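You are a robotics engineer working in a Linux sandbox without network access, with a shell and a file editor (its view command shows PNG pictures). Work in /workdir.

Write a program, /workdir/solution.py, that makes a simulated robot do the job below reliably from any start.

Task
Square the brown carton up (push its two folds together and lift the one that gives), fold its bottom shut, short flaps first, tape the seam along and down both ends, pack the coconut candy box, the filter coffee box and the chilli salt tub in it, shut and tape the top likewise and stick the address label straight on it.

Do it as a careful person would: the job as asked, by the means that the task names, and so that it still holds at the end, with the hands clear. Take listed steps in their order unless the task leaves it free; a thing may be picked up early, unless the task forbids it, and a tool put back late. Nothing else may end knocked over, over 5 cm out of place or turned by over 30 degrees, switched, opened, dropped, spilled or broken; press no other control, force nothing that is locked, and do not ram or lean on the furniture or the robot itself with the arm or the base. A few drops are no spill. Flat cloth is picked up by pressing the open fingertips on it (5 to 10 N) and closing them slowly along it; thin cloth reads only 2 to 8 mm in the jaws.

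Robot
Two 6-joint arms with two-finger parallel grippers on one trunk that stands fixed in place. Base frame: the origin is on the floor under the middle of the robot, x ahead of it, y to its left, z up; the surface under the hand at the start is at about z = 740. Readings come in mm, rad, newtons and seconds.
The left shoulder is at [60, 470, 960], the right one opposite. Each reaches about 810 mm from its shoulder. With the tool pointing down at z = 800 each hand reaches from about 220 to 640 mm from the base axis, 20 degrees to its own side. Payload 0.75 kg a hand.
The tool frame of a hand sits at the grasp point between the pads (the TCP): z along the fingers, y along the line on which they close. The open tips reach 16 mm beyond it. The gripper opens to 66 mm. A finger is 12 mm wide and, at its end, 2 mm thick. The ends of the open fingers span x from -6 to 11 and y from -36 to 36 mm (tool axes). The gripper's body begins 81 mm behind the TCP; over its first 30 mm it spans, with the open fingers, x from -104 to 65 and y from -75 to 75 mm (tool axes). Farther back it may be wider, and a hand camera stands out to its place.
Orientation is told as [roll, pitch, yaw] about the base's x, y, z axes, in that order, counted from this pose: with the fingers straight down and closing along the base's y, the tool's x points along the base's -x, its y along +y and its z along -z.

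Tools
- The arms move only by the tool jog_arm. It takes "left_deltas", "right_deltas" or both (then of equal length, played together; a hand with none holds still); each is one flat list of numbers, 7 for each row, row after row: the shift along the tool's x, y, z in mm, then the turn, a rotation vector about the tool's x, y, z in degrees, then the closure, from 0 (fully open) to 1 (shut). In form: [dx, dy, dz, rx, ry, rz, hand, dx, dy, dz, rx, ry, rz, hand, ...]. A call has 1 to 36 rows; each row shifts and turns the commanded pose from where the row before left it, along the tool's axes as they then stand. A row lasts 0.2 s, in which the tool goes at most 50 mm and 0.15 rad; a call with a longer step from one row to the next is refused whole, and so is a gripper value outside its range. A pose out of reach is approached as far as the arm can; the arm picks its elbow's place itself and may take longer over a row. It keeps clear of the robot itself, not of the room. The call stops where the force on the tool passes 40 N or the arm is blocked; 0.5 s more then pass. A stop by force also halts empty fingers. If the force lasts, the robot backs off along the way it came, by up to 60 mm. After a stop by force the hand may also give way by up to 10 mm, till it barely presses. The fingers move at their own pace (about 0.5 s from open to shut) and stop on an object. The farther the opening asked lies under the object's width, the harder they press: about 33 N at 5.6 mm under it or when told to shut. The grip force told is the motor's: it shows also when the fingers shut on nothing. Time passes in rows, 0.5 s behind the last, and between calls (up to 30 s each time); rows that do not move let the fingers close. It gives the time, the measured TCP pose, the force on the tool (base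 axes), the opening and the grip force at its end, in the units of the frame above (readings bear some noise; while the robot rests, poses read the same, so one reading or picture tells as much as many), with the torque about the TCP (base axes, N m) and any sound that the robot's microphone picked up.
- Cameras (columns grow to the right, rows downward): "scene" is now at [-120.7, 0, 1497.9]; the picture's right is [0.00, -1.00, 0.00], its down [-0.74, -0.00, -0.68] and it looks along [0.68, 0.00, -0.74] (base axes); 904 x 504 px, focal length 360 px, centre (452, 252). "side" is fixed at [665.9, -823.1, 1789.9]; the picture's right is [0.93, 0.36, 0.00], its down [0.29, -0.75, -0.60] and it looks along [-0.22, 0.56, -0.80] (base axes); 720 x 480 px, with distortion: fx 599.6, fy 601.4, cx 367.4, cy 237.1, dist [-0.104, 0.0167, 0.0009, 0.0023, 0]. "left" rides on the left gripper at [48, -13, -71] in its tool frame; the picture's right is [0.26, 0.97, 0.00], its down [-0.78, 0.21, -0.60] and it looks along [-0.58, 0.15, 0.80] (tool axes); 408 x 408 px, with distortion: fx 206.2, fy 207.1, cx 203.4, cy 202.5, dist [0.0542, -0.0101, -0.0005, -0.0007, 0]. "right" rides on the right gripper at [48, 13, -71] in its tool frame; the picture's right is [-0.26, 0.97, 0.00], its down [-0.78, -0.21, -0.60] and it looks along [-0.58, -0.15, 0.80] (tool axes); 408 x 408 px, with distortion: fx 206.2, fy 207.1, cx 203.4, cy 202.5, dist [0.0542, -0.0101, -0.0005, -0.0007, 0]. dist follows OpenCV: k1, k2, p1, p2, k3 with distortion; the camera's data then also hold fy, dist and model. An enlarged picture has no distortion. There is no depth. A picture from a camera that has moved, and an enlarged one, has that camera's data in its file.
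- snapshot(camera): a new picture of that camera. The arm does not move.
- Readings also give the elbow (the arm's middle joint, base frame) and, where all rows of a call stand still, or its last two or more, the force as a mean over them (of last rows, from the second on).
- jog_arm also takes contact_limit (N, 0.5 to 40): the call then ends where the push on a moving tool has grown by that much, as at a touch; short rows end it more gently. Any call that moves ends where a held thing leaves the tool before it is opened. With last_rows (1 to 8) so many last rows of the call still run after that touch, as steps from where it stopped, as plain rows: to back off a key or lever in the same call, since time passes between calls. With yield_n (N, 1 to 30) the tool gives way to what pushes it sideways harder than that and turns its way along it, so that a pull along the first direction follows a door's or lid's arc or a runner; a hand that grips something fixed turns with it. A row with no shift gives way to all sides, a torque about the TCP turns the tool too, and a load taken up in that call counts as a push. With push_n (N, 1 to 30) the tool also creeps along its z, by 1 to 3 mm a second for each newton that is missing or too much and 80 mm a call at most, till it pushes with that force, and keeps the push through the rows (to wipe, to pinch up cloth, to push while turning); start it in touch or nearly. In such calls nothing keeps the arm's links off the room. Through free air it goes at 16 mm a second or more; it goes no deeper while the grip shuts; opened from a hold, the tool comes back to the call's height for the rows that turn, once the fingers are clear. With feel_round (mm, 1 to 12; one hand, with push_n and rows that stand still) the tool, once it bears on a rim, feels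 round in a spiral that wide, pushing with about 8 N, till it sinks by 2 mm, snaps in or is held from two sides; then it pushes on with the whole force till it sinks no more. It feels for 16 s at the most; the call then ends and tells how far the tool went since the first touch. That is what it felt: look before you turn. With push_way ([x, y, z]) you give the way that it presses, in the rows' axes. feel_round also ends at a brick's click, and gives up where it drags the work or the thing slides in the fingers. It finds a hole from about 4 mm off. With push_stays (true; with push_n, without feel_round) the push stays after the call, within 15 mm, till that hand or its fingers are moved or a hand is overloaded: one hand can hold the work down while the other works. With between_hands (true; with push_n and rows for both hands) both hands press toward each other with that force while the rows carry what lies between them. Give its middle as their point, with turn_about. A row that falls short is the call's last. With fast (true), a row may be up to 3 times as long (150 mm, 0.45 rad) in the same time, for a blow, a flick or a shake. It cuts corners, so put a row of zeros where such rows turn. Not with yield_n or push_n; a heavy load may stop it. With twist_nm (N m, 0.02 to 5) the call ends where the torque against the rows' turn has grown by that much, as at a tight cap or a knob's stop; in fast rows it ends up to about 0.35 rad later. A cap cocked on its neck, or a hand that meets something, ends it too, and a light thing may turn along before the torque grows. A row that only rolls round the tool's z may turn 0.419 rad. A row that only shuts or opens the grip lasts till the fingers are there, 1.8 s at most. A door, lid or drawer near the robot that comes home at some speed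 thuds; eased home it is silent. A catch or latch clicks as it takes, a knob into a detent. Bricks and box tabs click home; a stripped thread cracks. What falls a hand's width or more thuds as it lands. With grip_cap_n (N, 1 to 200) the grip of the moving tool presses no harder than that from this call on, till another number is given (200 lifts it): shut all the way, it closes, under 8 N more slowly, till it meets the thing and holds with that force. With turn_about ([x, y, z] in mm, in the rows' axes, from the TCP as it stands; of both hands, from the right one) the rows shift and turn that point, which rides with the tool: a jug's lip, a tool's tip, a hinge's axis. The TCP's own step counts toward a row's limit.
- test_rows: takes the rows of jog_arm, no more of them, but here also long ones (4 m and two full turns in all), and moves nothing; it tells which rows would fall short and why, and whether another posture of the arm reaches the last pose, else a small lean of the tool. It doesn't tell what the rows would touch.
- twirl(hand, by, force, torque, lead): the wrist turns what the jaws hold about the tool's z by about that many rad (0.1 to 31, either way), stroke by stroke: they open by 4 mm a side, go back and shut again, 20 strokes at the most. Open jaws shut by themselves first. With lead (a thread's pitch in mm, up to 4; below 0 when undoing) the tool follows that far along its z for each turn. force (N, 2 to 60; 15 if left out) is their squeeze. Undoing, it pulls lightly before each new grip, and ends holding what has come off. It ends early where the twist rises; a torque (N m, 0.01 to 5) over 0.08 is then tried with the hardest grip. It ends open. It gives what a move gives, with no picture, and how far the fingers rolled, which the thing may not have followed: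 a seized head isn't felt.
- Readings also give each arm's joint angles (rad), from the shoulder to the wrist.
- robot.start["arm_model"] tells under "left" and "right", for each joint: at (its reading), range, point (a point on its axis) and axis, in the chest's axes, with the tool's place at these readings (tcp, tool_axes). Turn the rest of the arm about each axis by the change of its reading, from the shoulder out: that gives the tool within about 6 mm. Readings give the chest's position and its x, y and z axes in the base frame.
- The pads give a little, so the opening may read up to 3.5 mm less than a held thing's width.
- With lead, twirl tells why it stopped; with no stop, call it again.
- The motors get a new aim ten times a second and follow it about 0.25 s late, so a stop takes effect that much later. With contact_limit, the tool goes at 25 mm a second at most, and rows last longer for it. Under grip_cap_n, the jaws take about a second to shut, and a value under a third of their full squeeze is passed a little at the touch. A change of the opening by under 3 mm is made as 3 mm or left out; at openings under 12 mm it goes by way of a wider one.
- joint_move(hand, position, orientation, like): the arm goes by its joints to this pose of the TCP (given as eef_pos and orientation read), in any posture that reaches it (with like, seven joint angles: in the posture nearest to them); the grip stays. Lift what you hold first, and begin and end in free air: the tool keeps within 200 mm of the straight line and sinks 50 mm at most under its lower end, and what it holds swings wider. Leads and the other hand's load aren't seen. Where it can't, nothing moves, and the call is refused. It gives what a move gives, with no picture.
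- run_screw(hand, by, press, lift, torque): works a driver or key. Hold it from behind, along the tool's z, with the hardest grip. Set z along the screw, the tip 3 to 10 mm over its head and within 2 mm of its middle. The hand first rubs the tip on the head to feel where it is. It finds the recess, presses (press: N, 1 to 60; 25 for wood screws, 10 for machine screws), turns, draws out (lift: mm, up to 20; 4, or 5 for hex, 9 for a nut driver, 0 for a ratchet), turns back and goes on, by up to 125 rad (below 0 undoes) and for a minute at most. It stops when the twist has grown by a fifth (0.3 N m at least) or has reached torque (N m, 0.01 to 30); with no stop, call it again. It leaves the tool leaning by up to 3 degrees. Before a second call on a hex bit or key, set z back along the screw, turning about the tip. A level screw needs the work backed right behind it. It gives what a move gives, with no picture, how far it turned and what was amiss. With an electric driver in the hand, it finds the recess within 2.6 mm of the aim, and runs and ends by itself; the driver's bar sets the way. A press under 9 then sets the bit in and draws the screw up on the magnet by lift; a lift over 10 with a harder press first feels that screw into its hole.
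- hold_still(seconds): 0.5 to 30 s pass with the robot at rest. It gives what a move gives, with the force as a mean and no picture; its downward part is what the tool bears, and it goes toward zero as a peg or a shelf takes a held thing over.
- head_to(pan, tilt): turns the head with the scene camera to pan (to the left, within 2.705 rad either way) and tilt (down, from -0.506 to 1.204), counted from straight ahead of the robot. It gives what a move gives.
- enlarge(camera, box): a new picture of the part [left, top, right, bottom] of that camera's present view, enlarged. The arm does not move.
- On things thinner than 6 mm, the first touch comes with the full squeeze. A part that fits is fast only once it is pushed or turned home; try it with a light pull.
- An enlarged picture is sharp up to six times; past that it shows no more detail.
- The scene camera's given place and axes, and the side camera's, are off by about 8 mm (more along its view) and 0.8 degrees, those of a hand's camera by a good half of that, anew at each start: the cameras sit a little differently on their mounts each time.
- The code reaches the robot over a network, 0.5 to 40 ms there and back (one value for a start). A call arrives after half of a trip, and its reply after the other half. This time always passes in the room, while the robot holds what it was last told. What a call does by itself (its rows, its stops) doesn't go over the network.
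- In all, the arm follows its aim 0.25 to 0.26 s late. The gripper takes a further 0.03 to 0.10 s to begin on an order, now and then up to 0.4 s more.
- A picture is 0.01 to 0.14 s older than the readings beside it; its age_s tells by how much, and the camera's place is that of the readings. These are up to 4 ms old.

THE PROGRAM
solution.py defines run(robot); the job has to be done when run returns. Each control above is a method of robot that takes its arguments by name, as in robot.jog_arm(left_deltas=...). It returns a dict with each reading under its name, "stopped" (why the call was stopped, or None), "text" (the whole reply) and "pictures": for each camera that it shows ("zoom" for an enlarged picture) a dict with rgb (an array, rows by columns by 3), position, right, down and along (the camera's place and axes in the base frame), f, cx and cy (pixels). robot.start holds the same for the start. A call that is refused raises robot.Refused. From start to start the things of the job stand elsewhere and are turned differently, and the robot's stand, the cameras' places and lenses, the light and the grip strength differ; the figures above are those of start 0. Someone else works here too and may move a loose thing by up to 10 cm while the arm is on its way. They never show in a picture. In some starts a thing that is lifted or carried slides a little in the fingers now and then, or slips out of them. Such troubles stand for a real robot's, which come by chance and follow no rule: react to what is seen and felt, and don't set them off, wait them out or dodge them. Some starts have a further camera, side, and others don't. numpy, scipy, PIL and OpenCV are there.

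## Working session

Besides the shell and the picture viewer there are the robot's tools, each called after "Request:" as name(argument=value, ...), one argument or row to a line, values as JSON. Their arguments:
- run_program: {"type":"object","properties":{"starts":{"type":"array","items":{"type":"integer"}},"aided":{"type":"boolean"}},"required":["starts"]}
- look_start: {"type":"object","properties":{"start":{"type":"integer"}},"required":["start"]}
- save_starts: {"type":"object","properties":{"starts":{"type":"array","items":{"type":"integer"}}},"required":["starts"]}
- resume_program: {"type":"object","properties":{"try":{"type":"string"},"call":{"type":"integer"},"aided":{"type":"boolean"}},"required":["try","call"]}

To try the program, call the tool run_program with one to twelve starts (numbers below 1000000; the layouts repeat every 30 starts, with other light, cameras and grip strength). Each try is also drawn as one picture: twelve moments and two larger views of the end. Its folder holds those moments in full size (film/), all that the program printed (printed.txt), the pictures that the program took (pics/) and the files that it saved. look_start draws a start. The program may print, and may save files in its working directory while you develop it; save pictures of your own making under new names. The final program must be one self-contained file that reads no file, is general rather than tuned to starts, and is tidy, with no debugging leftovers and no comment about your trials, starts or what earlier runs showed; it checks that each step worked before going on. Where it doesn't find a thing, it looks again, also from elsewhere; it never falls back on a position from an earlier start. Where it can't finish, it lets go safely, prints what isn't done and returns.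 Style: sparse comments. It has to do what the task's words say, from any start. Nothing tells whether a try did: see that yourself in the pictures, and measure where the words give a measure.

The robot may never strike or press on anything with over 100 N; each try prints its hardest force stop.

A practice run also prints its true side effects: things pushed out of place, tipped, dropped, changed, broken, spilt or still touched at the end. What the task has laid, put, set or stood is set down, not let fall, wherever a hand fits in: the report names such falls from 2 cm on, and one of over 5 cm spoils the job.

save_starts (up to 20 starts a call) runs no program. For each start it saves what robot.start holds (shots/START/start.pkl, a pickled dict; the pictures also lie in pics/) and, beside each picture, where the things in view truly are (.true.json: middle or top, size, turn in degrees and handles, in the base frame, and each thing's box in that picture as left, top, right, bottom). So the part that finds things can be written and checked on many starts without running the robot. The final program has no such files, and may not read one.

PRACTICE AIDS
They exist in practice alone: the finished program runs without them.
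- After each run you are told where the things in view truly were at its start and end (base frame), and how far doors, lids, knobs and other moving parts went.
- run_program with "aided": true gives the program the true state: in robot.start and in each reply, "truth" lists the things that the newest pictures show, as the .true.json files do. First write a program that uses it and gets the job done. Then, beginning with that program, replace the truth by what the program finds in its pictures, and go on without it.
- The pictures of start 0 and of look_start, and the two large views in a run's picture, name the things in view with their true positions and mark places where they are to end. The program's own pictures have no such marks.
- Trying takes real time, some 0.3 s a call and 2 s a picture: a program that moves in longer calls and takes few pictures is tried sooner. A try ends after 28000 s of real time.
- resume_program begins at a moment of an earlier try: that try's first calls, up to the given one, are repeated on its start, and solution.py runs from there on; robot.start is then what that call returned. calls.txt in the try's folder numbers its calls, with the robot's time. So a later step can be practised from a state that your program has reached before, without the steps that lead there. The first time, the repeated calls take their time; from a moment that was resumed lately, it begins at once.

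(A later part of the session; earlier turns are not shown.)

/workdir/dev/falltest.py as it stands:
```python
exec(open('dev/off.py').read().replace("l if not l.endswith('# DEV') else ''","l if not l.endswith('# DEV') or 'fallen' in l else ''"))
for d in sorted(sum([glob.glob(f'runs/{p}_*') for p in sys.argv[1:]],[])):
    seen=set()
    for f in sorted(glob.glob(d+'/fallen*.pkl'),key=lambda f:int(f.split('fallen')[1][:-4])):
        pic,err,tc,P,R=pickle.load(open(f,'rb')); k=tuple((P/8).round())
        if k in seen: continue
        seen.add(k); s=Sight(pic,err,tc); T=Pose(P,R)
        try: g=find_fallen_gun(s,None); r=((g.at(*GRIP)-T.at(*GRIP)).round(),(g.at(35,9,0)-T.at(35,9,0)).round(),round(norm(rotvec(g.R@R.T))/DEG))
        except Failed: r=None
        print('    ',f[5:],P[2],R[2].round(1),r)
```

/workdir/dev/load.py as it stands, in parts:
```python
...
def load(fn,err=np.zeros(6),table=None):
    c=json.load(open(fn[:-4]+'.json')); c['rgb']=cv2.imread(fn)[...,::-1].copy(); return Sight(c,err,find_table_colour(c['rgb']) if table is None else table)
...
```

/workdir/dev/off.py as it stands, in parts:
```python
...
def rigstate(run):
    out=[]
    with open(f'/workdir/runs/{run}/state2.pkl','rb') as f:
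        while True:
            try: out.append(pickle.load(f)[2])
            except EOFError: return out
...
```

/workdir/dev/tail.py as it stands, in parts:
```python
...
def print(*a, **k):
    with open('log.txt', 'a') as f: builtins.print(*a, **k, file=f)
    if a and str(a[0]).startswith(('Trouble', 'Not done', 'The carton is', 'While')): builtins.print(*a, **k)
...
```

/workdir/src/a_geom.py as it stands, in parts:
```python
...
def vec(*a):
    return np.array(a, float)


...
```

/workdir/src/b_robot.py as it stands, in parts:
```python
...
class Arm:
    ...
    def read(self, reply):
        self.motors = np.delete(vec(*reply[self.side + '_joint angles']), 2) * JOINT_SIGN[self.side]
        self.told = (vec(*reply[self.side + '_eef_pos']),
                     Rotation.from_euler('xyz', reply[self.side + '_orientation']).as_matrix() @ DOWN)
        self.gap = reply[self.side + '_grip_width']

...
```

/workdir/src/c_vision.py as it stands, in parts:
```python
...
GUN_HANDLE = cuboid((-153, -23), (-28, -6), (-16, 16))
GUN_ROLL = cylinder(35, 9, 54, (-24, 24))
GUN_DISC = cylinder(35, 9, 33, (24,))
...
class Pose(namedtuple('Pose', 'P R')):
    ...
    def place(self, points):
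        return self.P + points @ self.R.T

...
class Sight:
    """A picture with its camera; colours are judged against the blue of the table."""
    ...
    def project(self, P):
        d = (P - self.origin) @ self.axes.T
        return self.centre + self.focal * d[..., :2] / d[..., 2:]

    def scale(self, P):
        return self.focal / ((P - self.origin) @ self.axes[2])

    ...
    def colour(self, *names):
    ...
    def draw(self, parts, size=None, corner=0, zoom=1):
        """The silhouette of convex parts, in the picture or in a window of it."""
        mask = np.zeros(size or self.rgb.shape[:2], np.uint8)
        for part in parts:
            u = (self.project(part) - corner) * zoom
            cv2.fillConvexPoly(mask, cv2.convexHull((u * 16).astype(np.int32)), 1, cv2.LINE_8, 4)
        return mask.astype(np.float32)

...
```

```bash
cd /workdir && cat dev/off.py dev/sub.py dev/l.sh dev/f.sh mk3.sh; time python3 dev/falltest.py 094 2>&1 | tail -60; ls runs | tail -20
```

```text
"""Offline helpers: exec(open('dev/off.py').read())"""
import sys, glob, json, pickle
src=''.join(open(f).read() for f in sorted(glob.glob('/workdir/src/[a-z]_*.py')))
exec('\n'.join(l if not l.endswith('# DEV') else '' for l in src.split('\n')))
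from PIL import Image
np.set_printoptions(linewidth=200,suppress=True,precision=2)
def rigstate(run):
    out=[]
    with open(f'/workdir/runs/{run}/state2.pkl','rb') as f:
        while True:
            try: out.append(pickle.load(f)[2])
            except EOFError: return out
def sight_of(run,name):
    st=rigstate(run)[-1][1]
    f=f'/workdir/runs/{run}/pics/{name}.png'
    pic=json.load(open(f[:-3]+'json')); pic['rgb']=np.array(Image.open(f).convert('RGB'))
    return Sight(pic,st['camera_error'],st['table_colour'])
def overlay(s,shapes,out):
    a=s.rgb.copy(); b=np.zeros_like(a)
    for n,c in (('table',(0,0,160)),('card',(200,150,60)),('red',(255,0,0)),('green',(0,255,0)),('white',(255,255,255))): b[s.colour(n)]=c
    for sh,c in zip(shapes,((0,255,0),(255,0,255),(0,255,255))):
        cs=cv2.findContours(s.draw(sh).astype(np.uint8),cv2.RETR_LIST,cv2.CHAIN_APPROX_NONE)[0]
        for im in (a,b): cv2.drawContours(im,cs,-1,c,1)
    im=np.hstack([a,b]); im=cv2.resize(im,None,fx=1400/im.shape[1],fy=1400/im.shape[1],interpolation=cv2.INTER_AREA); Image.fromarray(im).save(out)
def zoom_at(run,call):
    """Sight of the last enlarge call up to that call."""
    calls=[l.split() for l in open(f'/workdir/runs/{run}/calls.txt') if l[0].isdigit()]
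    z=[int(c[0]) for c in calls if c[-1]=='enlarge']; fs=sorted(glob.glob(f'/workdir/runs/{run}/pics/*zoom.png'),key=lambda f:int(f.split('/')[-1].split('_')[0]))
    return sight_of(run,[f for c,f in zip(z[-len(fs):],fs) if c<=call][-1].split('/')[-1][:-4])
def stack(fs,out='/tmp/o.png'):
    ims=[Image.open(f) for f in fs]; W=Image.new('RGB',(max(i.width for i in ims),sum(i.height for i in ims))); y=0
    for i in ims: W.paste(i,(0,y)); y+=i.height
    W.save(out)
def sub(fn,a,b):
    s=open(fn).read(); assert s.count(a)==1,(fn,s.count(a),a); open(fn,'w').write(s.replace(a,b))
def between(fn,a,b,new):
    s=open(fn).read(); i=s.index(a); j=s.index(b,i+1) if b else len(s); open(fn,'w').write(s[:i]+new+s[j:])
#!/bin/bash
# l.sh RUN|last [pattern] [width]: compact logs
r=$1; [ "$r" = last ] && r=$(ls /workdir/runs | tail -1 | cut -c1-3)
for d in /workdir/runs/${r}_start*; do echo "== ${d##*/}"; sed 's/ F\[[^]]*\]//g; s/aim //; s/q[01]\.[0-9]* e[01]\.[0-9]* //g; s/good [a-z]* \[[0-9. ]*\] //g; s/np.float32//g' $d/log.txt | grep -E "${2:-.}" | cut -c1-${3:-200}; done
#!/bin/bash
# f.sh RUNDIR before [width]: log lines before each failure
sed 's/q[01]\.[0-9]* e[01]\.[0-9]* //g; s/good [a-z]* \[[0-9. ]*\] //g; s/np.float32//g; s/aim //; s/ F\[[^]]*\]//g' /workdir/runs/$1/log.txt | grep -v '^box\|^Trouble' | grep -B${2:-3} FAILED | cut -c1-${3:-170}
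#!/bin/bash
# dev build: ./mk3.sh [extra files]   (lines ending '# FINAL' are left out)
cat src/[a-z]_*.py dev/tail.py "$@" | sed 's/^.*# FINAL$//' > solution.py
python3 -c "import solution"
fallen [ 0.    0.    0.89 -0.16  0.32  0.27  0.48 -0.16]
     094_start10/fallen236.pkl 789.0 [ 0.4 -0.9 -0. ] (array([-9.,  5.,  1.]), array([-9.,  2., -1.]), 2)
fallen [ 0.69  0.75  0.71 -0.16]
     094_start10/fallen288.pkl 799.0 [-0.3 -0.2 -0.9] (array([ 22., -40., -65.]), array([ 19.,  -0., -19.]), 32)
fallen [0.37 0.39 0.56 0.33]
     094_start13/fallen395.pkl 767.0 [ 0.1  0.  -1. ] None
fallen [0.6  0.7  0.61 0.5 ]
     094_start13/fallen469.pkl 789.0 [ 0.4 -0.9  0. ] (array([-1.,  4., -9.]), array([-86., 233., -27.]), 173)
fallen []
     094_start17/fallen241.pkl 767.0 [ 0.1  0.  -1. ] None
fallen [0.86 0.7  0.68 0.29 0.46 0.41 0.49 0.15]
     094_start2/fallen272.pkl 769.0 [ 0. -0.  1.] (array([-8.,  6., -0.]), array([-9.,  5.,  0.]), 0)
fallen [0.52 0.5  0.32 0.14]
     094_start2/fallen322.pkl 767.0 [ 0.1 -0.  -1. ] None
fallen []
     094_start20/fallen241.pkl 767.0 [ 0.1 -0.  -1. ] None
fallen [0.59 0.   0.   0.11 0.27 0.29 0.46 0.1 ]
     094_start27/fallen228.pkl 789.0 [ 0.4 -0.9 -0. ] None
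fallen [0.74 0.75 0.73 0.14]
     094_start27/fallen290.pkl 767.0 [ 0.1 -0.  -1. ] (array([-3.,  4.,  4.]), array([-2., -2., -3.]), 6)
fallen [0.68 0.72 0.66 0.16]
     094_start27/fallen309.pkl 767.0 [ 0.1 -0.  -1. ] (array([-1.,  4.,  4.]), array([-0., -2., -3.]), 6)
fallen [0.67 0.76 0.67 0.15]
     094_start27/fallen328.pkl 767.0 [ 0.1 -0.  -1. ] (array([-4.,  4.,  4.]), array([-3., -2., -3.]), 5)
fallen [ 0.    0.    0.   -0.16  0.    0.    0.47  0.14]
     094_start8/fallen229.pkl 789.0 [ 0.4 -0.9  0. ] None
fallen [ 0.    0.    0.   -0.16  0.38  0.31  0.48  0.19]
     094_start8/fallen288.pkl 785.0 [ 0.4 -0.9  0. ] None
fallen [0.   0.   0.   0.05 0.34 0.3  0.34 0.11]
     094_start8/fallen339.pkl 769.0 [ 0. -0.  1.] (array([ 2.,  7., -0.]), array([2., 7., 0.]), 0)
fallen []
     094_start8/fallen399.pkl 761.0 [ 0.9  0.3 -0.3] None
092_start143
092_start144
092_start145
092_start146
092_start147
092_start148
092_start149
092_start150
092_start151
093_start1
093_start25
093_start26
094_start10
094_start13
094_start17
094_start2
094_start20
094_start27
094_start6
094_start8
real	0m14.228s
user	0m14.331s
sys	0m0.145s
```

```bash
cd /workdir && cat src/e_erect.py src/f_close.py
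```

```text
# ---------------------------------------------------------------- squaring the carton up

CRACKED, SQUARE = 10, 80


def see_lying(job, corners, free=(0, 1, 2, 3)):
    guess = [np.r_[job.lying[:3], corner, 0] for corner in corners]
    job.lying = find_lying(job.rig.look(vec(job.lying[0], job.lying[1] - 40, TABLE + 60), 420), guess, list(free))
    print('lying', job.lying.round(1), truth_lying(job))  # DEV
    return Pose(vec(*job.lying[:2], TABLE), Rz(job.lying[2])), job.lying[3]


def at_folds(flat, force, angle, lean, radius=164):
    """The left fingertips at the left fold, the right ones at the right fold when its wall has risen by that angle."""
    anchor, P = flat.at(0, 113, 0), flat.at(0, -110 - radius * cos(angle), 1 + radius * sin(angle))
    return (Way(anchor, flat.R @ frame(vec(0, -sin(24), -cos(24)), -X), 0, flat.R @ vec(0, -force, -6)),
            Way(P, flat.R @ aimed(90, 90 - lean), 0, unit(anchor - P) * force))


def beside_folds(flat, by, z):
    return [Way(w.P + flat.R @ vec(0, by * s, z), w.R, 0) for w, s in zip(at_folds(flat, 0, 0, 28), (1, -1))]


def roomiest_place(job):
    def worth(P):
        flat = Pose(P, np.eye(3))
        outline = flat.place(cuboid(range(-131, 132, 26), (113, -274), (5,)))
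        leaning = flat.place(cuboid(range(-131, 132, 26), (113,), (0,)))
        hands = *beside_folds(flat, 12, 0), chock(flat, 0, 12), chock(flat, 91), chock(flat, 91, 30, 1), *at_ends(Pose(P + Z * 127, flat.R), 130, 5, -90)
        room = clearance(np.vstack([outline, *[leaning + (Y + Z) * d for d in (30, 60, 80)], *map(hand_points, hands)]), obstacles(job))
        return min(room, 20) - abs(P[1] + 130) / 20 - abs(P[0] - job.work[0] - 10) / 10

    xs = np.arange(max(335, job.edge + 80), 425, 10)
    return max((vec(x, y, TABLE) for x in xs for y in range(-220, -59, 5)), key=worth)


def make_room(job):
    """Slide the flat carton, under two fingertips, to where both folds can be got at."""
    rig, goal = job.rig, roomiest_place(job)
    print('goal', goal, [round(clearance(hand_points(w), obstacles(job))) for w in beside_folds(Pose(goal, np.eye(3)), 12, 0)])  # DEV

    def presses(pose, heights=(TABLE + 16,) * 2, force=ZERO):
        dip = np.interp(pose.P[1], (-200, -80), (52, 78))
        return (Way(pose.at(0, 80, heights[0] - TABLE), pose.R @ aimed(-60, dip), 0, force),
                Way(pose.at(0, -225, heights[1] - TABLE), pose.R @ aimed(45, 88), 0, force))

    for attempt in range(4):
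        flat = see_flat(job)
        print('flat', job.lying.round(1), truth_lying(job))  # DEV
        if norm(flat.P - goal) < 12 + 6 * attempt and abs(flat.yaw) < 4 + 2 * attempt:
            return
        stations = [Pose(flat.P + (goal - flat.P) * u, Rz(flat.yaw * (1 - u))) for u in np.linspace(0, 1, 5)]
        drag = unit(goal - flat.P) * 2.5
        rig.enter([raised(presses(flat), 95)] + [presses(station) for station in stations])
        rig.both(raised(presses(flat), 30))
        if norm(see_flat(job).P - flat.P) < 15:
            rig.both(presses(flat), presses(flat, force=-Z * 9), step=12)
            rig.settle(*rig.arms)
            heights = [arm.goal.P[2] for arm in rig.arms]
            print('settled', vec(*heights) - TABLE, lags(job))  # DEV
            rig.both(*[presses(station, heights, drag - Z * 9) for station in stations], step=12, turn=.05, hold=1)
            rig.both(raised(presses(stations[-1]), 10), step=15)
        rig.withdraw()
    raise Failed('the flat carton did not slide')


def crack(job):
    """Push the two folds together and lift the right one until the walls have parted."""
    rig, left = job.rig, job.left
    flat = see_flat(job)

    def pairs(*stages):
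        return [at_folds(flat, *stage) for stage in stages]

    rig.enter([beside_folds(flat, 14, 130), beside_folds(flat, 14, 0), *pairs((0, 12, 4), (0, 66, 15))])
    rig.both(beside_folds(flat, 14, 45))
    if norm(see_flat(job).P - flat.P) > 8:
        raise Failed('the carton has been moved')
    rig.both(beside_folds(flat, 14, 12), step=15)
    if not job.touches:
        touch_table(job)
        rig.both([Way(arm.now.P + Z * 3) for arm in rig.arms])
        flat = see_flat(job)
    rig.both(beside_folds(flat, 12, 2.5), beside_folds(flat, -2, 2), *pairs((10, 0, 28)), step=4)
    print('pushed', lags(job))  # DEV
    rig.both(*pairs((10, 12, 28)), step=10)
    for sweep in range(6):
        rig.both(*pairs(*[(16 + 2 * sweep, 12, lean) for lean in np.linspace(30, 4, 16)[::1 - sweep % 2 * 2]]), turn=.05)
        print('sweep', sweep, lags(job))  # DEV
        if left.now.P[1] < left.goal.P[1] - 18:
            break
        if see_lying(job, (2, 8, 15), range(5))[1] > 8:
            rig.both(*pairs((12, 25, 15), (8, 40, 15), (6, 55, 15), (5, 66, 15)), step=15, hold=8)
            print('top', lags(job), truth_lying(job))  # DEV
            rig.both(*pairs((5, 55, 15), (4, 40, 15), (3, 28, 15), (0, 24, 15, 185)), step=15)
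            job.right.shift(flat.R @ vec(0, -20, 30))
            if see_lying(job, (2, 20, 35, 50))[1] < CRACKED:
                raise Failed('the carton fell flat again')
            return
    rig.both(*pairs((5, 0, 28)), beside_folds(flat, 14, 10), step=10)
    raise Failed('the folds did not give')


def notch(wall, angle, beyond=0, push=0, down=0):
    """The right hand astride the raised fold, pushing it towards the left fold and down.

    The fingers open as the corner does, for their tips would not slide on it.
    """
    fold = wall.at(0, -113 - (160 + beyond) * cos(angle), 6 + (160 + beyond) * sin(angle))
    slope = max(angle, 58)
    upper, lower = wall.R @ Y * 42, wall.R @ vec(0, cos(slope), -sin(slope)) * 22
    R = frame(np.cross(upper - lower, wall.R @ X), wall.R @ -X)
    return Way(fold + (upper + lower) / 2, R, norm(upper - lower), unit(wall.at(0, HALF_LENGTH, 0) - fold) * push - Z * down)


def chock(wall, angle, away=0, up=0, push=0):
    """The left fingertips behind the left fold, leaning out of the way of its wall."""
    z = np.interp(angle, (62, 91), (1.5, 12))
    return Way(wall.at(0, 117 + away, z + up), wall.R @ aimed(-90, min(70, 147 - angle)) @ Rz(180), 40,
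               wall.R @ vec(0, 1, .6 * (angle < 65)) * -push)


def square(job):
    """Raise the wall well past upright and keep it there a while, so that it springs back to square."""
    rig, left, right = job.rig, job.left, job.right
    rig.withdraw()
    wall, corner = see_lying(job, (job.lying[3],))
    first = notch(wall, corner, 4)
    near = chock(wall, corner, 12, 14), first.moved(wall.R @ vec(0, -30, 15))
    rise = [(chock(wall, angle, push=push), notch(wall, angle, 0, push, down)) for angle, push, down in (
        (30, 10, 0), (42, 8, 0), (52, 6, 0), (62, 5, 1), (72, 5, 2), (82, 5, 2), (91, 5, 3), (91, 5, 14)) if angle > corner]
    upright = chock(wall, 91, 30, 1), notch(wall, 100, 0, 2, 15)
    over = [notch(wall, angle, 0, 1, down) for angle, down in ((112, 12), (124, 9), (136, 7))]
    back = [notch(wall, *stage).opened(62) for stage in ((122, 6), (110, 11), (95, 20), (85, 35), (75, 70))]
    rig.enter([raised(near, 80)] + rise + [upright])
    if norm(see_lying(job, (corner,))[0].P - wall.P) > 8:
        raise Failed('the carton has been moved')
    rig.both(near)
    rig.both((chock(wall, corner, 10, 2), first), (chock(wall, corner, push=3), first), step=7)
    rig.both(*rise, step=12)
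    print('risen', lags(job), truth_lying(job))  # DEV
    rig.both(upright, step=12)
    print('upright', lags(job), truth_lying(job))  # DEV
    left.go(chock(wall, 91, 45, 40), chock(wall, 91, 110, 110), step=20)
    left.park()
    right.go(over[0], step=12)
    print('past', lags(job))  # DEV
    if see_lying(job, (40, 70, 90, 112))[1] > 100:
        right.go(*over[1:], step=12)
        rig.wait(8)
        print('over', lags(job), truth_lying(job))  # DEV
        right.go(*back[:2], step=15)
    right.go(*back[2:], step=15)
    if see_lying(job, (25, 45, 75, 90, 105))[1] < SQUARE:
        raise Failed('the carton is not square')


def square_up(job):
    if not job.tries or see_lying(job, (2, 20, 45, 70, 95))[1] < CRACKED:
        make_room(job)
        crack(job)
    if job.lying[3] < SQUARE:
        square(job)


# ---------------------------------------------------------------- standing and turning the carton

INVERTED, UPRIGHT = TABLE + LONG_HINGE + FLAP, TABLE + LONG_HINGE + BOARD


def see_box(job, upper, corner=90):
    """Where the standing carton is; job.box holds the guess, `upper` the folds of its upper flaps."""
    z = job.box.P[2]
    lower = STRAIGHT if z == INVERTED else SHUT

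    def shape(x, y, yaw, angle=corner):
        return Pose(vec(x, y, z), Rz(yaw)).place(carton_shape(angle, upper, lower))

    def find(sight):
        count = 3 if corner else 4
        starts = [(*job.box.P[:2] + d, job.box.yaw, 90)[:count] for d in ((0, 0), (40, 0), (-40, 0), (0, 40), (0, -40))]
        x, quality = sight.fit([(shape, ['card'], ['table'])], starts, (8, 8, 4, 4)[:count], doubt=vec(40, 40, 5, 9)[:count])
        print('box', x.round(1), round(quality, 2), round(sight.explained(shape(*x), 'card'), 2), truth_box(job))  # DEV
        if quality < .88 or sight.explained(shape(*x), 'card') < .8:
            raise Failed('the standing carton is not seen')
        return x

    x = search(job.rig, find, job.box.P + Z * 20, 440)
    job.box = Pose(vec(*x[:2], z), Rz(x[2]))
    return job.box


def unmoved(job, upper):
    before = job.box
    box = see_box(job, upper)
    print('unmoved', (box.P - before.P).round(1), round(box.yaw - before.yaw, 1))  # DEV
    if norm(box.P - before.P) > 12 or abs(box.yaw - before.yaw) > 6:
        raise Failed('the carton has been moved')
    job.box = before


def at_ends(pose, reach, dip, roll, gap=58):
    """Both hands before the end walls; roll turns them about the carton's length."""
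    return tuple(Way(pose.at(0, s * reach, 0), pose.R @ Ry(roll) @ aimed(-90 * s, dip), gap) for s in (1, -1))


def squeezing(pair, force):
    towards = unit(pair[1].P - pair[0].P) * force
    return pair[0].pushing(towards), pair[1].pushing(-towards)


def set_back(job, upper):
    """Slide the standing carton to the work place, between both hands."""
    rig, box = job.rig, job.box
    dip, z = (5, INVERTED) if box.P[2] == INVERTED else (30, UPRIGHT + 8)

    def held(u, reach=112, up=0, lead=ZERO):
        P = box.P + (job.work - box.P) * u + lead
        return at_ends(Pose(vec(*P[:2], z + up), Rz(box.yaw * (1 - u))), reach, dip, 0)

    carry = [held(0), held(0, up=8), held(.5, up=8), held(1, up=8)]
    rig.withdraw()
    rig.enter([held(0, 170, 80), held(0, 135)] + carry + [held(1, 170, 70)])
    unmoved(job, upper)
    rig.both(held(0, 135, 5))
    rig.both(held(0), *[squeezing(pair, 14) for pair in carry], step=10, turn=.06)
    job.box, lead = Pose(vec(*job.work[:2], box.P[2]), np.eye(3)), ZERO
    for _ in range(4):
        miss = (job.work - see_box(job, upper).P) * vec(1, 1, 0)
        print('set back', lead, lags(job))  # DEV
        if norm(miss) < 7 or norm(lead + miss) > 60:
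            break
        lead = lead + miss * .7
        rig.both(squeezing(held(1, 112, 8, lead), 14), step=6)
    rig.both(squeezing(held(1, up=-3), 14), held(1, up=-3), held(1, 128, -2), step=10)
    rig.both(held(1, 170, 70))
    rig.park()


def centred(job, upper):
    """Where the standing carton is, after setting it back if it was off the work place."""
    box, leeway = see_box(job, upper), .6 if job.tries else 1
    if norm(box.P[:2] - job.work[:2]) < 20 * leeway and abs(box.yaw) < 8 * leeway:
        return box
    set_back(job, upper)
    return see_box(job, upper)


def stand(job):
    """Squeeze the end walls and roll the carton on to its top flaps."""
    rig = job.rig
    wall, corner = see_lying(job, (job.lying[3],))
    start = wall.at(0, -127 * cos(corner), 127)
    end = vec(job.work[0] + 44, job.work[1], INVERTED)

    def held(u, reach=112, up=0, skew=5):
        return at_ends(Pose(start + (end - start) * u + Z * up, Rz(wall.yaw * (1 - u))), reach, skew, 90 * u - 90)

    carry = [held(0, up=60)] + [held(u, up=90) for u in np.linspace(0, 1, 7)[1:]]
    rig.withdraw()
    rig.enter([held(0, 170, 110, 18), held(0, 140)] + carry + [held(1, 170, 40)])
    if norm(see_lying(job, (corner,))[0].P - wall.P) > 10:
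        raise Failed('the carton has been moved')
    rig.both(held(0, 145, 20), held(0, 130))
    rig.both(held(0), squeezing(held(0), 16), step=10, hold=1)
    print('squeeze', lags(job), truth_box(job))  # DEV
    rig.both(*[squeezing(pair, 16) for pair in carry], step=20, turn=.1)
    print('rolled', lags(job), truth_box(job))  # DEV
    rig.both(squeezing(held(1, up=-6), 16), step=10, hold=1)
    print('down', lags(job), truth_box(job))  # DEV
    rig.both(held(1, up=-6), held(1, 125, -6), step=8)
    rig.both(held(1, 190, 60))
    job.box = Pose(vec(*job.work[:2], INVERTED), np.eye(3))
    see_box(job, STRAIGHT, None)


# ---------------------------------------------------------------- folding the flaps

LID = LONG_HINGE + BOARD
SHORT_DOWN, CREASED, LONG_DOWN = (0, 55, 0, 55), (0, 55, 0, 90), (70, 90, 70, 90)


def on_flap(box, out, angle, radius, aside=ZERO):
    """A point on the outside of the upper flap whose wall faces `out`."""
    hinge = out * vec(HALF_WIDTH, HALF_LENGTH, 0) + Z * (LONG_HINGE if out[0] else SHORT_HINGE)
    return box.at(*hinge + (Z * cos(angle) - out * sin(angle)) * radius + (out * cos(angle) + Z * sin(angle)) * BOARD + aside)


def fold_short_flaps(job):
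    rig, box = job.rig, job.box

    def pair(angle, radius, force=0):
        dip = 20 + max(0, angle - 20) / 4
        return tuple(Way(on_flap(box, Y * s, angle, radius), box.R @ aimed(-90 * s, dip), 60,
                         box.R @ vec(0, s * cos(angle), sin(angle)) * -force) for s in (1, -1))

    fold = [pair(0, 62), pair(20, 62, 3), pair(40, 62, 3), pair(60, 50, 3), pair(80, 50, 3), pair(100, 50, 3)]
    rig.enter([pair(-45, 95), pair(-15, 65)] + fold)
    unmoved(job, STRAIGHT)
    rig.both(pair(-15, 65))
    rig.both(*fold, step=12)
    rig.wait(3)
    print('shorts', lags(job), truth_box(job))  # DEV
    short = max(arm.now.P[2] - arm.goal.P[2] for arm in rig.arms)
    rig.both(pair(70, 50), pair(30, 62), pair(-20, 80), step=20)
    if short > 12:
        raise Failed('the short flaps did not go down')


def crease(job):
    """Pinch the right short flap against its wall, so that it stays level by itself."""
    right, box = job.right, job.box

    def way(lean, depth, inside, gap=OPEN):
        return Way(box.at(0, inside - HALF_LENGTH - 1, SHORT_HINGE - depth), box.R @ frame(vec(0, sin(lean), -cos(lean)), -X), gap)

    down = [way(5, -95, 25), way(5, -45, 25), way(5, 0, 22), way(15, 20, 20), way(20, 32, 16, 60)]
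    right.enter(down)
    unmoved(job, SHORT_DOWN)
    right.go(*down[1:], step=14)
    right.go(way(20, 32, 12, 40), way(20, 32, 12, 18), hold=3)
    job.rig.wait(5)
    print('crease', lags(job), truth_box(job))  # DEV
    pinched = right.gap
    right.go(way(20, 32, 16), hold=2)
    right.go(*down[-2::-1], step=20)
    if pinched > 28:
        raise Failed('the short flap did not crease')


def holding_flaps(box, height=0):
    return Way(box.at(0, 78, LID + height), box.R @ aimed(-90, 30), OPEN)


def fold_long_flaps(job):
    """The left hand, astride the near flap, keeps the left short flap level until the far flap lies on it."""
    rig, left, right, box = job.rig, job.left, job.right, job.box

    def astride(y, z, gap=56):
        return Way(box.at(-68, y, SHORT_HINGE + z), box.R @ aimed(-90, 25), gap)

    def far(angle, radius, force=0):
        return Way(on_flap(box, X, angle, radius, Y * 20), box.R @ aimed(110, 46), 0,
                   box.R @ vec(cos(angle), 0, sin(angle)) * -force)

    def near(angle, radius, force=0):
        return Way(on_flap(box, -X, angle, radius, Y * 78 + X * OPEN / 2), box.R @ aimed(-90, 30), OPEN,
                   box.R @ vec(-cos(angle), 0, sin(angle)) * -force)

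    fold = [(0, 66, 0), (15, 66, 5), (40, 62, 5), (65, 54, 5), (90, 47, 8)]
    right.enter([far(-20, 110), far(-20, 72)] + [far(*f) for f in fold])
    unmoved(job, CREASED)
    pin = astride(76, 0, 40)
    left.go(astride(150, 70), astride(80, 62))
    left.go(astride(76, 0), pin, pin.pushing(-Z * 12), step=12, hold=1)
    print('pin', lags(job), truth_box(job))  # DEV
    right.go(far(-20, 72))
    rig.both(*[(pin.pushing(box.R @ X * force * cos(angle) - Z * 12), far(angle, radius, force))
               for angle, radius, force in fold], step=12, hold=1)
    print('far', lags(job), truth_box(job))  # DEV
    if right.now.P[2] - right.goal.P[2] > 12:
        right.go(far(40, 66), far(-5, 75), far(-20, 110), step=15)
        left.go(pin, astride(76, 30, 44), astride(78, 66, 44), astride(150, 70), step=15)
        raise Failed('the far long flap did not go down')
    left.go(pin, astride(76, 30, 44), astride(78, 66, 44), step=15)
    job.folded = True
    rig.both(*[(near(angle, radius, force), far(*fold[-1]).pushing(box.R @ X * -force * cos(angle) - Z * 10))
               for angle, radius, force in fold], step=12, hold=1)
    print('near', lags(job), truth_box(job))  # DEV
    left.go(holding_flaps(box).pushing(-Z * 14))
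    right.go(far(*fold[-1][:2]), far(60, 70), far(60, 70).moved(vec(0, -140, 50)))
    print('held', lags(job), truth_box(job))  # DEV


def hold_flaps(job):
    """Press both long flaps down from above, unless the left hand is on them already."""
    left = job.left
    if left.parked:
        box = centred(job, LONG_DOWN)
        left.enter([holding_flaps(box, 80).moved(Y * 100), holding_flaps(box, 70), holding_flaps(box)])
        left.go(holding_flaps(box, 70))
        left.go(holding_flaps(box), holding_flaps(box).pushing(-Z * 14), step=10, hold=1)
    if left.now.P[2] - left.goal.P[2] > 10:
        raise Failed('the long flaps do not lie flat')


def shut(job):
    if not job.folded:
        centred(job, STRAIGHT)
        fold_short_flaps(job)
        see_box(job, SHORT_DOWN)
        crease(job)
        see_box(job, CREASED)
        fold_long_flaps(job)
    hold_flaps(job)
```

```bash
cd /workdir && cat src/h_pack.py src/i_label.py
```

```text
# ---------------------------------------------------------------- packing

BITE, PACKING_DIP, FLOOR = 16, 65, -SHORT_HINGE

# The right end stays empty, for the short flap there is bent far in.
Slot = namedtuple('Slot', 'x y azimuth roll offset')
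SLOTS = {CANDY.name: Slot(27, 48, 0, 14, 14), TUB.name: Slot(-49, -10, 180, 0, 0), COFFEE.name: Slot(32, -10, 0, 0, 0)}


def footprint(good, pose):
    return pose.place(cuboid(np.linspace(-.5, .5, 7) * good.length, np.linspace(-.5, .5, 3) * good.width, (0,)))


class Grasp(namedtuple('Grasp', 'good turn dip offset')):
    """How the fingers take a good across its width."""

    def on(self, pose, up=0, gap=OPEN):
        P = pose.at(*Rz(self.turn) @ vec(self.offset, 0, self.good.height / 2 - BITE))
        return Way(P + Z * up, pose.R @ aimed(self.turn, self.dip), gap)


def grasps(job, good, pose, dips, offset=0):
    """The grasps that have room, the roomiest first."""
    options = [Grasp(good, turn, dip, offset) for dip in dips for turn in range(0, 360, 30 if good.axis == 'z' else 180)]
    rooms = {g: min(clearance(hand_points(g.on(pose, up)), obstacles(job, good)) for up in (0, 30, 60)) for g in options}
    return sorted((g for g in options if rooms[g] > 1), key=lambda g: -min(rooms[g], 8))


def into_carton(job, grasp, pose):
    box, (x, y, azimuth, roll, _) = job.box, SLOTS[grasp.good.name]
    R = box.R @ Rx(roll) @ aimed(azimuth, PACKING_DIP)
    low = FLOOR + grasp.good.height - BITE + 2 + roll / 3
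    stops = (x / 2, y / 3, 185), (x * .7, y / 2, 100), (x * .9, y / 2, 30), (x, y, low + 20), (x, y, low)
    lifted = grasp.on(pose, 90, 0)
    beside = box.at(10, 205, 185) if pose.P[1] > box.P[1] + 205 else vec(*pose.P[:2], box.P[2] + 185)
    return [lifted, Way(beside, lifted.towards(Way(ZERO, R), 2)[0].R, 0)] + [Way(box.at(*stop), R, 0) for stop in stops]


def looking_in(job, good):
    azimuth = SLOTS[good.name].azimuth
    return Way(job.box.at(15 * cos(azimuth), 0, 180), aimed(azimuth - 10, 103), OPEN)


def packing_grasp(job, good, pose):
    for grasp in grasps(job, good, pose, (PACKING_DIP,), SLOTS[good.name].offset):
        if job.right.best_posture([grasp.on(pose, 90), grasp.on(pose)] + into_carton(job, grasp, pose) + [looking_in(job, good)])[0] > .08:
            return grasp


def plan_handover(job, good):
    """A grasp for the left hand and a free place where the right hand can take the good."""
    pose, blocks = job.goods[good], obstacles(job, good)
    options = [g for g in grasps(job, good, pose, (85, 70, 55, 45))
               if job.left.best_posture([g.on(pose, 90), g.on(pose)])[0] > .08]
    places = [(x, y, yaw) for x in range(300, 521, 25) for y in range(-20, 171, 25) for yaw in (0, 30, 60) if x > job.edge + 50]
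    for x, y, yaw in sorted(places, key=lambda p: math.hypot(p[0] - job.work[0], p[1] - 50) + abs(p[2] - 30)):
        there = Pose(vec(x, y, pose.P[2]), Rz(yaw))
        if not options or clearance(footprint(good, there), blocks) < 22 or not packing_grasp(job, good, there):
            continue
        for grasp in options:
            for turn in (0, -60) if good.axis == 'z' else (0, 180):
                place = Pose(there.P, there.R @ Rz(turn - grasp.turn))
                ways = [grasp.on(pose, 90), grasp.on(pose), grasp.on(pose, 90), grasp.on(place, 90), grasp.on(place)]
                if clearance(hand_points(ways[-1]), blocks) > 5 and job.left.best_posture(ways)[0] > .08:
                    return grasp, place


def in_place(arm, good, pose, leeway):
    seen, quality = fit_good(arm.look(), good, [(*pose.P[:2], pose.yaw)], TABLE, ['table'])
    print('close', arm.side, good.colour, (seen.P - pose.P).round(1)[:2], round(wrap(seen.yaw - pose.yaw), 1), round(quality, 2), truth_good(arm, good, pose))  # DEV
    return quality > .5 and norm(seen.P - pose.P) < leeway and abs(wrap(seen.yaw - pose.yaw)) < .6 * leeway


def has_in_fingers(arm, good):
    return min(abs(arm.gap + 1.5 - size) for size in (good.width, good.height)) < 4


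def pick(job, arm, grasp, onward):
    """Take the good, if the hand's camera still finds it in its place."""
    good, pose = grasp.good, job.goods[grasp.good]
    arm.enter([grasp.on(pose, 90), grasp.on(pose)] + onward)
    arm.go(grasp.on(pose, 42), step=20)
    if not in_place(arm, good, pose, 23):
        raise Failed(f'the {good.name} has been moved')
    arm.go(grasp.on(pose, 26), grasp.on(pose, 8), step=8)
    if arm.now.P[2] - arm.goal.P[2] < 5:
        arm.go(grasp.on(pose), step=8)
        arm.grip(0, grip_cap_n=10)
    print('gripped', grasp[1:], lags(job))  # DEV
    if not has_in_fingers(arm, good) or not in_place(arm, good, pose, 38):
        arm.grip(OPEN)
        raise Failed(f'the {good.name} is not well in the fingers')


@contextmanager
def carrying(arm, good, ways):
    """Let go of the good afterwards; if it got no farther than half way, take it back to its place first."""
    start = arm.goal
    arm.load = TIP, Z * 1.2
    arm.mind(good.name)
    try:
        yield
    except Failed:
        if arm.held and arm.now.P[2] > ways[-1].P[2] + 25:
            arm.go(Way(vec(*arm.now.P[:2], ways[1].P[2])), ways[1], ways[0], start, step=15)
        raise
    finally:
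        print('carried', lags(arm), truth_good(arm, good, Pose(ways[-1].P, np.eye(3))), truth_box(arm)[:30])  # DEV
        arm.load = ZERO, ZERO
        arm.grip(min(OPEN, max(arm.gap, good.width) + 12))


def put_in(job, grasp, pose):
    right, good = job.right, grasp.good
    ways = into_carton(job, grasp, pose)
    pick(job, right, grasp, ways + [looking_in(job, good)])
    job.carried = good
    with carrying(right, good, ways):
        right.go(*ways[:3], step=22)
        see_box(job, STRAIGHT)
        ways = into_carton(job, grasp, pose)
        if right.room(right.plan, ways[2:]) < 0:
            raise Failed('the carton has been moved out of reach')
        right.go(*ways[2:-2], step=22)
        right.go(*ways[-2:], step=12)
        if has_in_fingers(right, good):
            job.packed, job.carried = job.packed + [good], None
    right.go(*[way.opened(right.goal.gap) for way in ways[-2:1:-1]], step=20)
    if job.carried:
        look_inside(job, good)


def hand_over(job, grasp, place):
    left, good = job.left, grasp.good
    ways = [grasp.on(job.goods[good], 90, 0)] + [grasp.on(place, up, 0) for up in (90, 15, -1)]
    pick(job, left, grasp, ways)
    job.goods[good] = place
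    with carrying(left, good, ways):
        left.go(*ways[:-2], step=22)
        left.go(*ways[-2:], step=12)
    left.shift(Z * 90, step=20)


def drag(job, good):
    """Slide a good that is hemmed in to where it has more room, under the fingertips."""
    left, pose, blocks = job.left, job.goods[good], obstacles(job, good)

    def worth(shift):
        rooms = [clearance(footprint(good, pose) + shift * u, blocks) for u in (.25, .5, .75, 1)]
        end = pose.P + shift
        free = min(rooms) > 0 and end[0] > job.edge + 50
        return free, min(rooms[-1], 70) - norm(end[:2] - (job.work[0], 170)) / 5

    shift = max((Rz(a) @ X * length for a in range(0, 360, 20) for length in (45, 90)), key=worth)
    top = Way(pose.at(0, 0, good.height / 2), aimed(heading(pose.P - SHOULDER['left']), 62), 16)
    path = [top.moved(Z * 15), top.pushing(-Z * 5), top.moved(shift).pushing(unit(shift) * 2 - Z * 5), top.moved(shift + Z * 20)]
    left.enter([top.moved(Z * 90)] + path)
    left.go(*path, step=10)


def look_inside(job, good):
    """Count the good as packed if the carton shows more of its colour from above than the others account for."""
    right, box, view = job.right, job.box, looking_in(job, good)
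    if right.parked:
        right.enter([view.moved(Z * 20), view])
    right.go(view)
    sight = right.look()
    Image.fromarray(sight.rgb).save(f'in{job.rig.n}.png')  # DEV

    def colour(g):
        return 'green' if g.colour == 'green' else 'warm'

    def top(g):
        return g.length * g.width * (math.pi / 4 if g.axis == 'z' else 1)

    inside = sight.draw([box.place(cuboid((-80, 80), (-110, 110), (FLOOR, FLOOR + 55)))]) > 0
    shown = sum(area for area, _ in sight.blobs(sight.colour(colour(good)) & inside, box.P[2] + FLOOR + 40, 300))
    print('inside', good.colour, round(shown), [round(top(g)) for g in job.packed + [good]], truth_good(job, good, box))  # DEV
    if shown > sum(top(g) for g in job.packed if colour(g) == colour(good)) + .4 * top(good):
        job.packed.append(good)
    job.carried = None


def pack_next(job):
    """Pack the first good that can be got at, or bring it nearer to that."""
    for good, pose in job.goods.items():
        if grasp := packing_grasp(job, good, pose):
            return put_in(job, grasp, pose)
        if plan := plan_handover(job, good):
            return hand_over(job, *plan)
    drag(job, next(iter(job.goods)))


def pack(job):
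    if job.carried:
        see_box(job, STRAIGHT)
        look_inside(job, job.carried)
    for _ in range(12):
        job.rig.withdraw()
        if len(job.packed) == len(GOODS):
            return
        centred(job, STRAIGHT)
        see_label(job)
        see_goods(job)
        pack_next(job)
    raise Failed('the goods did not get into the carton')


# ---------------------------------------------------------------- the label

def pinching(label, x, z, dip, gap=0):
    """The fingers above and below the near end of a label at that pose."""
    return Way(label.at(x, 0, z), label.R @ aimed(0, dip) @ Rz(90), gap)


def label_place(box):
    return Pose(box.at(-39, 0, LID), box.R @ Rz(-90))


def laying(place):
    """The drooping end touches first, and stays where it is while the rest comes down."""
    return [pinching(place, *s) for s in ((-100, 110, 8), (-36, 58, 8), (-36, 32, 8), (-39, 12, 28))]


def take_label(job, label):
    left = job.left
    path = [pinching(label, *s) for s in ((-95, 90, 30, 26), (-80, -3, 24, 26), (-42, -3, 24, 26), (-45, 35, 24), (-60, 110, 15))]
    left.enter(path + laying(label_place(job.box)))
    left.go(path[1], step=20)
    share = job.rig.look(label.P, 240).share([label.place(LABEL)], 'white')
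    print('label share', round(share, 2))  # DEV
    if share < .45:
        raise Failed('the label has been moved')
    left.go(path[2], step=10)
    left.grip(0, grip_cap_n=200)
    print('pinch', lags(job), truth_label(job, label))  # DEV
    left.go(path[3], step=10)
    left.go(path[4], step=20)


def fetch_label(job):
    """Bring the label over the carton, from its feeder unless the fingers are shut on it already."""
    left, pinched = job.left, not job.left.goal.gap
    box = see_box(job, SHUT) if pinched else centred(job, SHUT)
    try:
        label = see_label(job)
    except Failed:
        if not pinched:
            raise
        left.enter(laying(label_place(box)))
    else:
        take_label(job, label)
    left.go(*laying(label_place(box))[:2], step=20, hold=3)


def find_held_label(sight, way):
    """The pose that the label in the fingers would have if it lay level."""
    level = Pose(way.P, Rz(heading(way.R[:, 2])))

    def pose(along, aside, yaw):
        return Pose(level.at(0, aside, 0), level.R @ Rz(yaw)).at(42 + along, 0, 0), level.R @ Rz(yaw)

    def shape(along, aside, yaw, droop):
        P, R = pose(along, aside, yaw)
        start, parts = P - R @ vec(57, 0, -2), []
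        for dip in (8, 8 + droop * .7, 8 + droop):
            parts.append(Pose(start, R @ Ry(dip)).place(cuboid((0, 38), (-38, 38), (0,))))
            start = start + R @ Ry(dip) @ X * 38
        return parts

    x, quality = sight.fit([(shape, ['white'], ['card', 'table'])], [(0, 0, yaw, 30) for yaw in (-20, 0, 20)], (4, 4, 4, 8))
    print('held label', x.round(1), round(quality, 2))  # DEV
    if quality < .8:
        raise Failed('the label is not seen in the fingers')
    return x


def stick_label(job):
    rig, left, right = job.rig, job.left, job.right

    def pressing(x, z=0, force=0, gap=36):
        place = label_place(job.box)
        return Way(place.at(x, 0, z), place.R @ aimed(180, 65), gap, -Z * force)

    def dab(x):
        right.go(pressing(x, 20), pressing(x), pressing(x, 0, 12), step=12, hold=3)
        print('dab', lags(job), truth_label(job, place))  # DEV
        right.go(pressing(x), pressing(x, 20), step=12)

    rig.withdraw()
    fetch_label(job)
    right.enter([pressing(110, 90), pressing(38, 25), pressing(-45)])
    box = see_box(job, SHUT)
    place = label_place(box)
    along, aside, yaw, _ = find_held_label(rig.look(left.now.P + vec(0, -45, -15), 220), left.now)
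    R = place.R @ Rz(-yaw)
    hand = Pose(place.at(-42 - along, 0, 0) + R @ vec(42, -aside, 0), R)
    print(truth_label(job, place))  # DEV
    path = laying(hand)
    left.go(*path[1:], step=8, turn=.06)
    print('laid', lags(job), truth_label(job, place))  # DEV
    dab(38)
    dab(4)
    left.go(path[-1].moved(Z * 3).opened(12), hold=3)
    left.go(pinching(hand, -80, 24, 28, 12), pinching(hand, -150, 80, 28, 12), step=12)
    dab(-38)
    hold = holding_flaps(box).moved(box.R @ Y * 14)
    left.go(hold.moved(vec(0, 40, 70)), hold.moved(Z * 15), hold, hold.pushing(-Z * 20), step=20)
    for gap in (16, 56):
        right.go(pressing(-48, 15, 0, gap), pressing(-48, 0, 0, gap), pressing(-48, 0, 6, gap), pressing(48, 0, 6, gap),
                 pressing(48, 0, 0, gap), pressing(48, 20, 0, gap), step=12)
        print('wiped', lags(job), truth_label(job, place), truth_box(job)[:34])  # DEV
    rig.withdraw()
    check_label(job)


def check_label(job):
    place = label_place(see_box(job, SHUT))
    label = search(job.rig, lambda sight: find_label(sight, place.P[2], lambda p: norm(p - place.P[:2]) < 60), place.P)
    print('label at', ((label.P - place.P) @ job.box.R).round(1), round(wrap(label.yaw - place.yaw, 180), 1), truth_label(job, place))  # DEV
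    shot(job, 'end', job.box.at(0, 0, 30), 300)  # DEV
    if abs(wrap(label.yaw - place.yaw, 180)) > 8:
        raise Failed('the label is not straight')
```

```bash
cd /workdir && cat > dev/fv.py <<'EOF'
exec(open('dev/off.py').read())
ims=[]
for f in sys.argv[1:]:
    pic,err,tc,P,R=pickle.load(open('runs/'+f+'.pkl','rb')); s=Sight(pic,err,tc); T=Pose(P,R)
    a=s.rgb.copy(); b=np.zeros_like(a)
    for n,c in (('table',(0,0,160)),('card',(200,150,60)),('red',(255,0,0)),('green',(0,255,0)),('white',(255,255,255))): b[s.colour(n)]=c
    for sh,c in zip(([T.place(GUN_HANDLE)],[T.place(GUN_ROLL)],[T.place(GUN_DISC*vec(1,1,-1))]),((0,255,0),(255,0,255),(0,255,255))):
        cs=cv2.findContours(s.draw(sh).astype(np.uint8),cv2.RETR_LIST,cv2.CHAIN_APPROX_NONE)[0]
        cv2.drawContours(b,cs,-1,c,1)
    u=s.project(P).astype(int); h=int(190*s.scale(P))
    crop=lambda im: cv2.resize(cv2.getRectSubPix(im,(2*h,2*h),(float(u[0]),float(u[1]))),(330,330),interpolation=cv2.INTER_AREA)
    ims.append(np.vstack([crop(a),crop(b)]))
rows=[np.hstack((ims[i:i+4]+[ims[0]*0]*3)[:4]) for i in range(0,len(ims),4)]
Image.fromarray(np.vstack(rows)).save('v/a.png')
EOF
python3 dev/fv.py 094_start13/fallen395 094_start13/fallen469 094_start17/fallen241 094_start2/fallen322 094_start20/fallen241 094_start27/fallen228 094_start27/fallen290 094_start8/fallen229
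```

```text
(no output)
```

View /workdir/v/a.png

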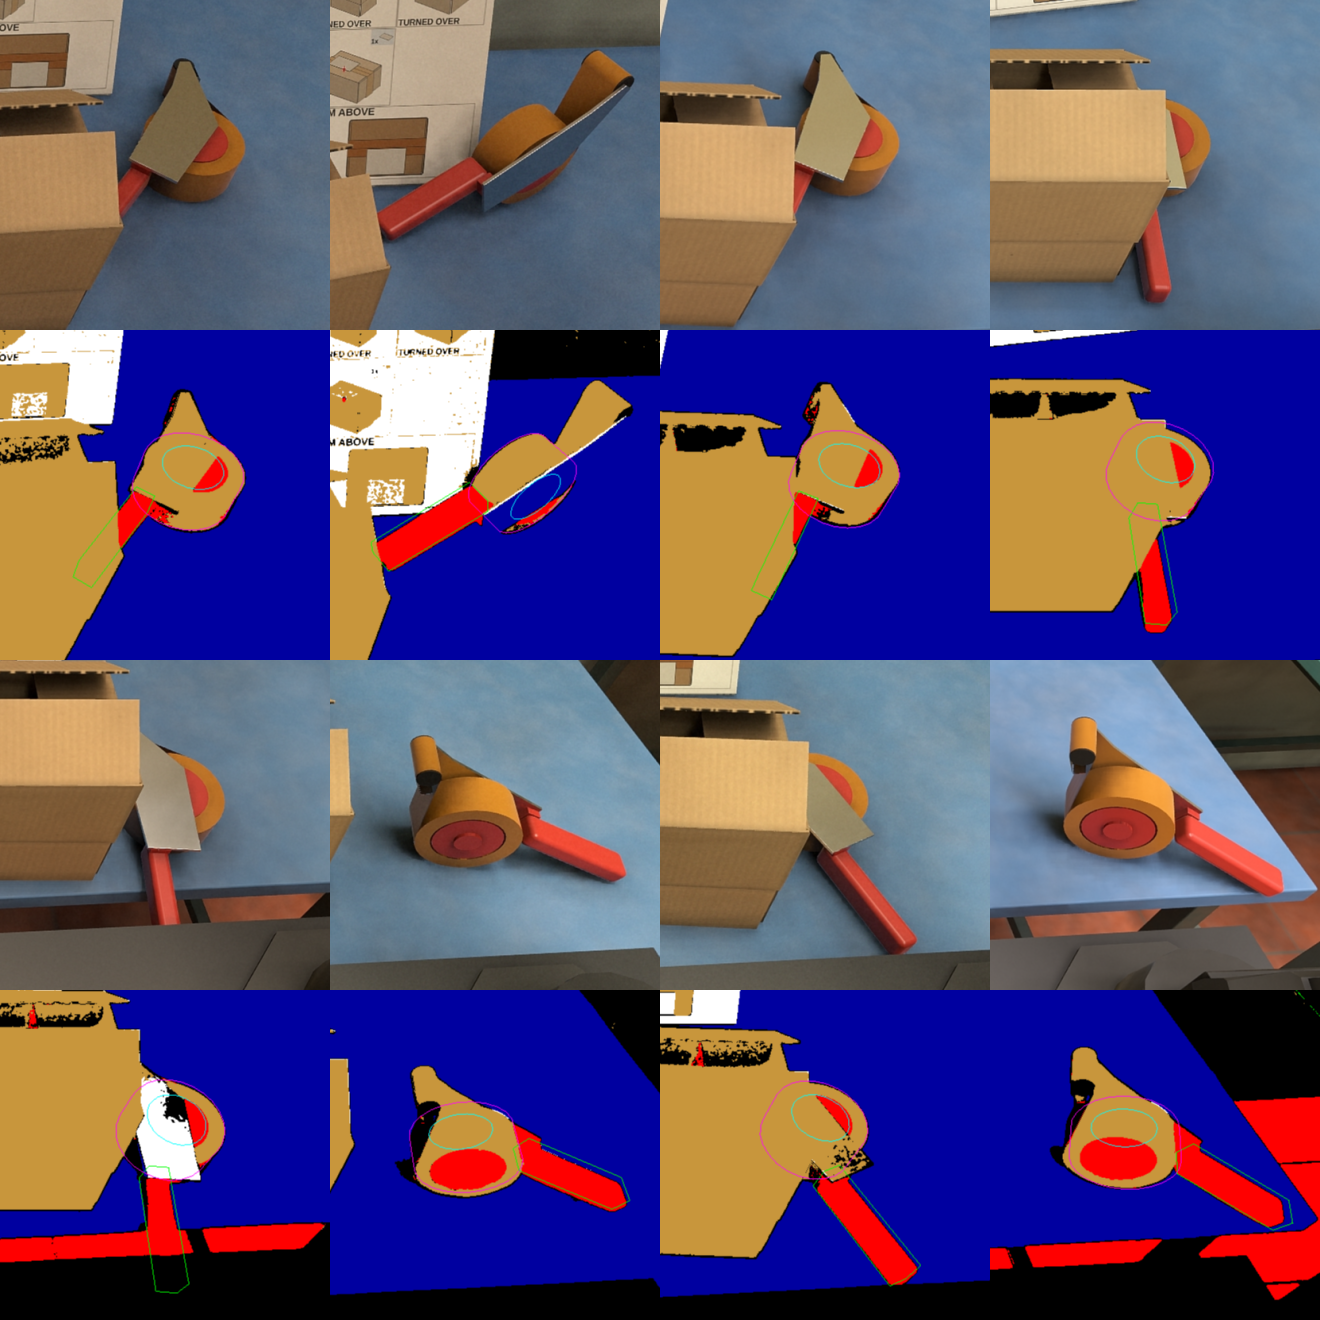

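```bash
cd /workdir && ls runs/*/fallen*.pkl | wc -l && ls runs/*/fallen*.pkl | cut -d/ -f2 | uniq -c && python3 - <<'EOF'
exec(open('dev/off.py').read())
for run in ['094_start13','094_start27']:
    st=rigstate(run)
    print(len(st), st[-1][0]['box'])
EOF
grep -n "TRUE\|^box" runs/094_start13/log.txt | tail -22 | cut -c1-150
```

```text
80
     12 091_start60
     16 091_start65
     10 091_start72
      6 093_start25
     10 093_start26
      3 094_start10
      4 094_start13
      3 094_start17
      3 094_start2
      3 094_start20
      4 094_start27
      6 094_start8
33:box [368 -221.5 0.8 89] 1.0 0.99 | true [370 -221 871] 0.0 tilt 90 wall 89.5 bot [0, 0, 0, 0] top [1, 1, 0, 0]
34:box [368.5 -221.5 0.2] 0.99 0.99 | true [370 -221 871] 0.0 tilt 90 wall 89.5 bot [0, 0, 0, 0] top [1, 1, 0, 0]
35:box [368 -221 0.2] 0.99 0.99 | true [370 -221 871] 0.0 tilt 90 wall 89.5 bot [0, 0, 0, 0] top [1, 1, 0, 0]
38:box [366.5 -222 0] 1.0 0.99 | true [368 -222 871] 1.0 tilt 90 wall 89.4 bot [0, 60, 0, 61] top [0, 1, 0, 0]
39:box [367 -222 0] 0.99 0.99 | true [368 -222 871] 1.0 tilt 90 wall 89.4 bot [0, 60, 0, 61] top [0, 1, 1, 0]
44:box [363.5 -214.5 0.2] 0.99 0.99 | true [364 -215 871] 2.0 tilt 90 wall 88.0 bot [0, 60, 0, 94] top [0, 1, 1, 0]
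45:box [364.5 -215 0.2] 0.99 0.99 | true [364 -215 871] 2.0 tilt 90 wall 88.0 bot [0, 60, 0, 94] top [0, 1, 1, 0]
56:TRUE 259 none [480.3 -608.8 769]
61:TRUE 277 none [492.4 -621.2 769]
72:TRUE 323 none [460.8 -680.2 789]
74:TRUE 333 none [488.8 -719.9 769]
90:TRUE 395 [473 -484 767] yaw -44 up [0.06 0.04 -1] seen (array([9, -14, 13]), 169)
92:TRUE 405 [474 -480 767] yaw -45 up [0.06 0.04 -1] seen (array([1, -4, 5]), 4)
103:TRUE 451 none [526.6 -307.3 766]
108:TRUE 469 [598 -475 789] yaw -69 up [0.35 -0.94 0] seen (array([-1, 5, -9]), 173)
113:TRUE 487 [599 -474 789] yaw -71 up [0.35 -0.94 0] seen (array([0, 1, -9]), 173)Traceback (most recent call last):
  File "<stdin>", line 3, in <module>
  File "<string>", line 9, in rigstate
FileNotFoundError: [Errno 2] No such file or directory: '/workdir/runs/094_start13/state2.pkl'
```

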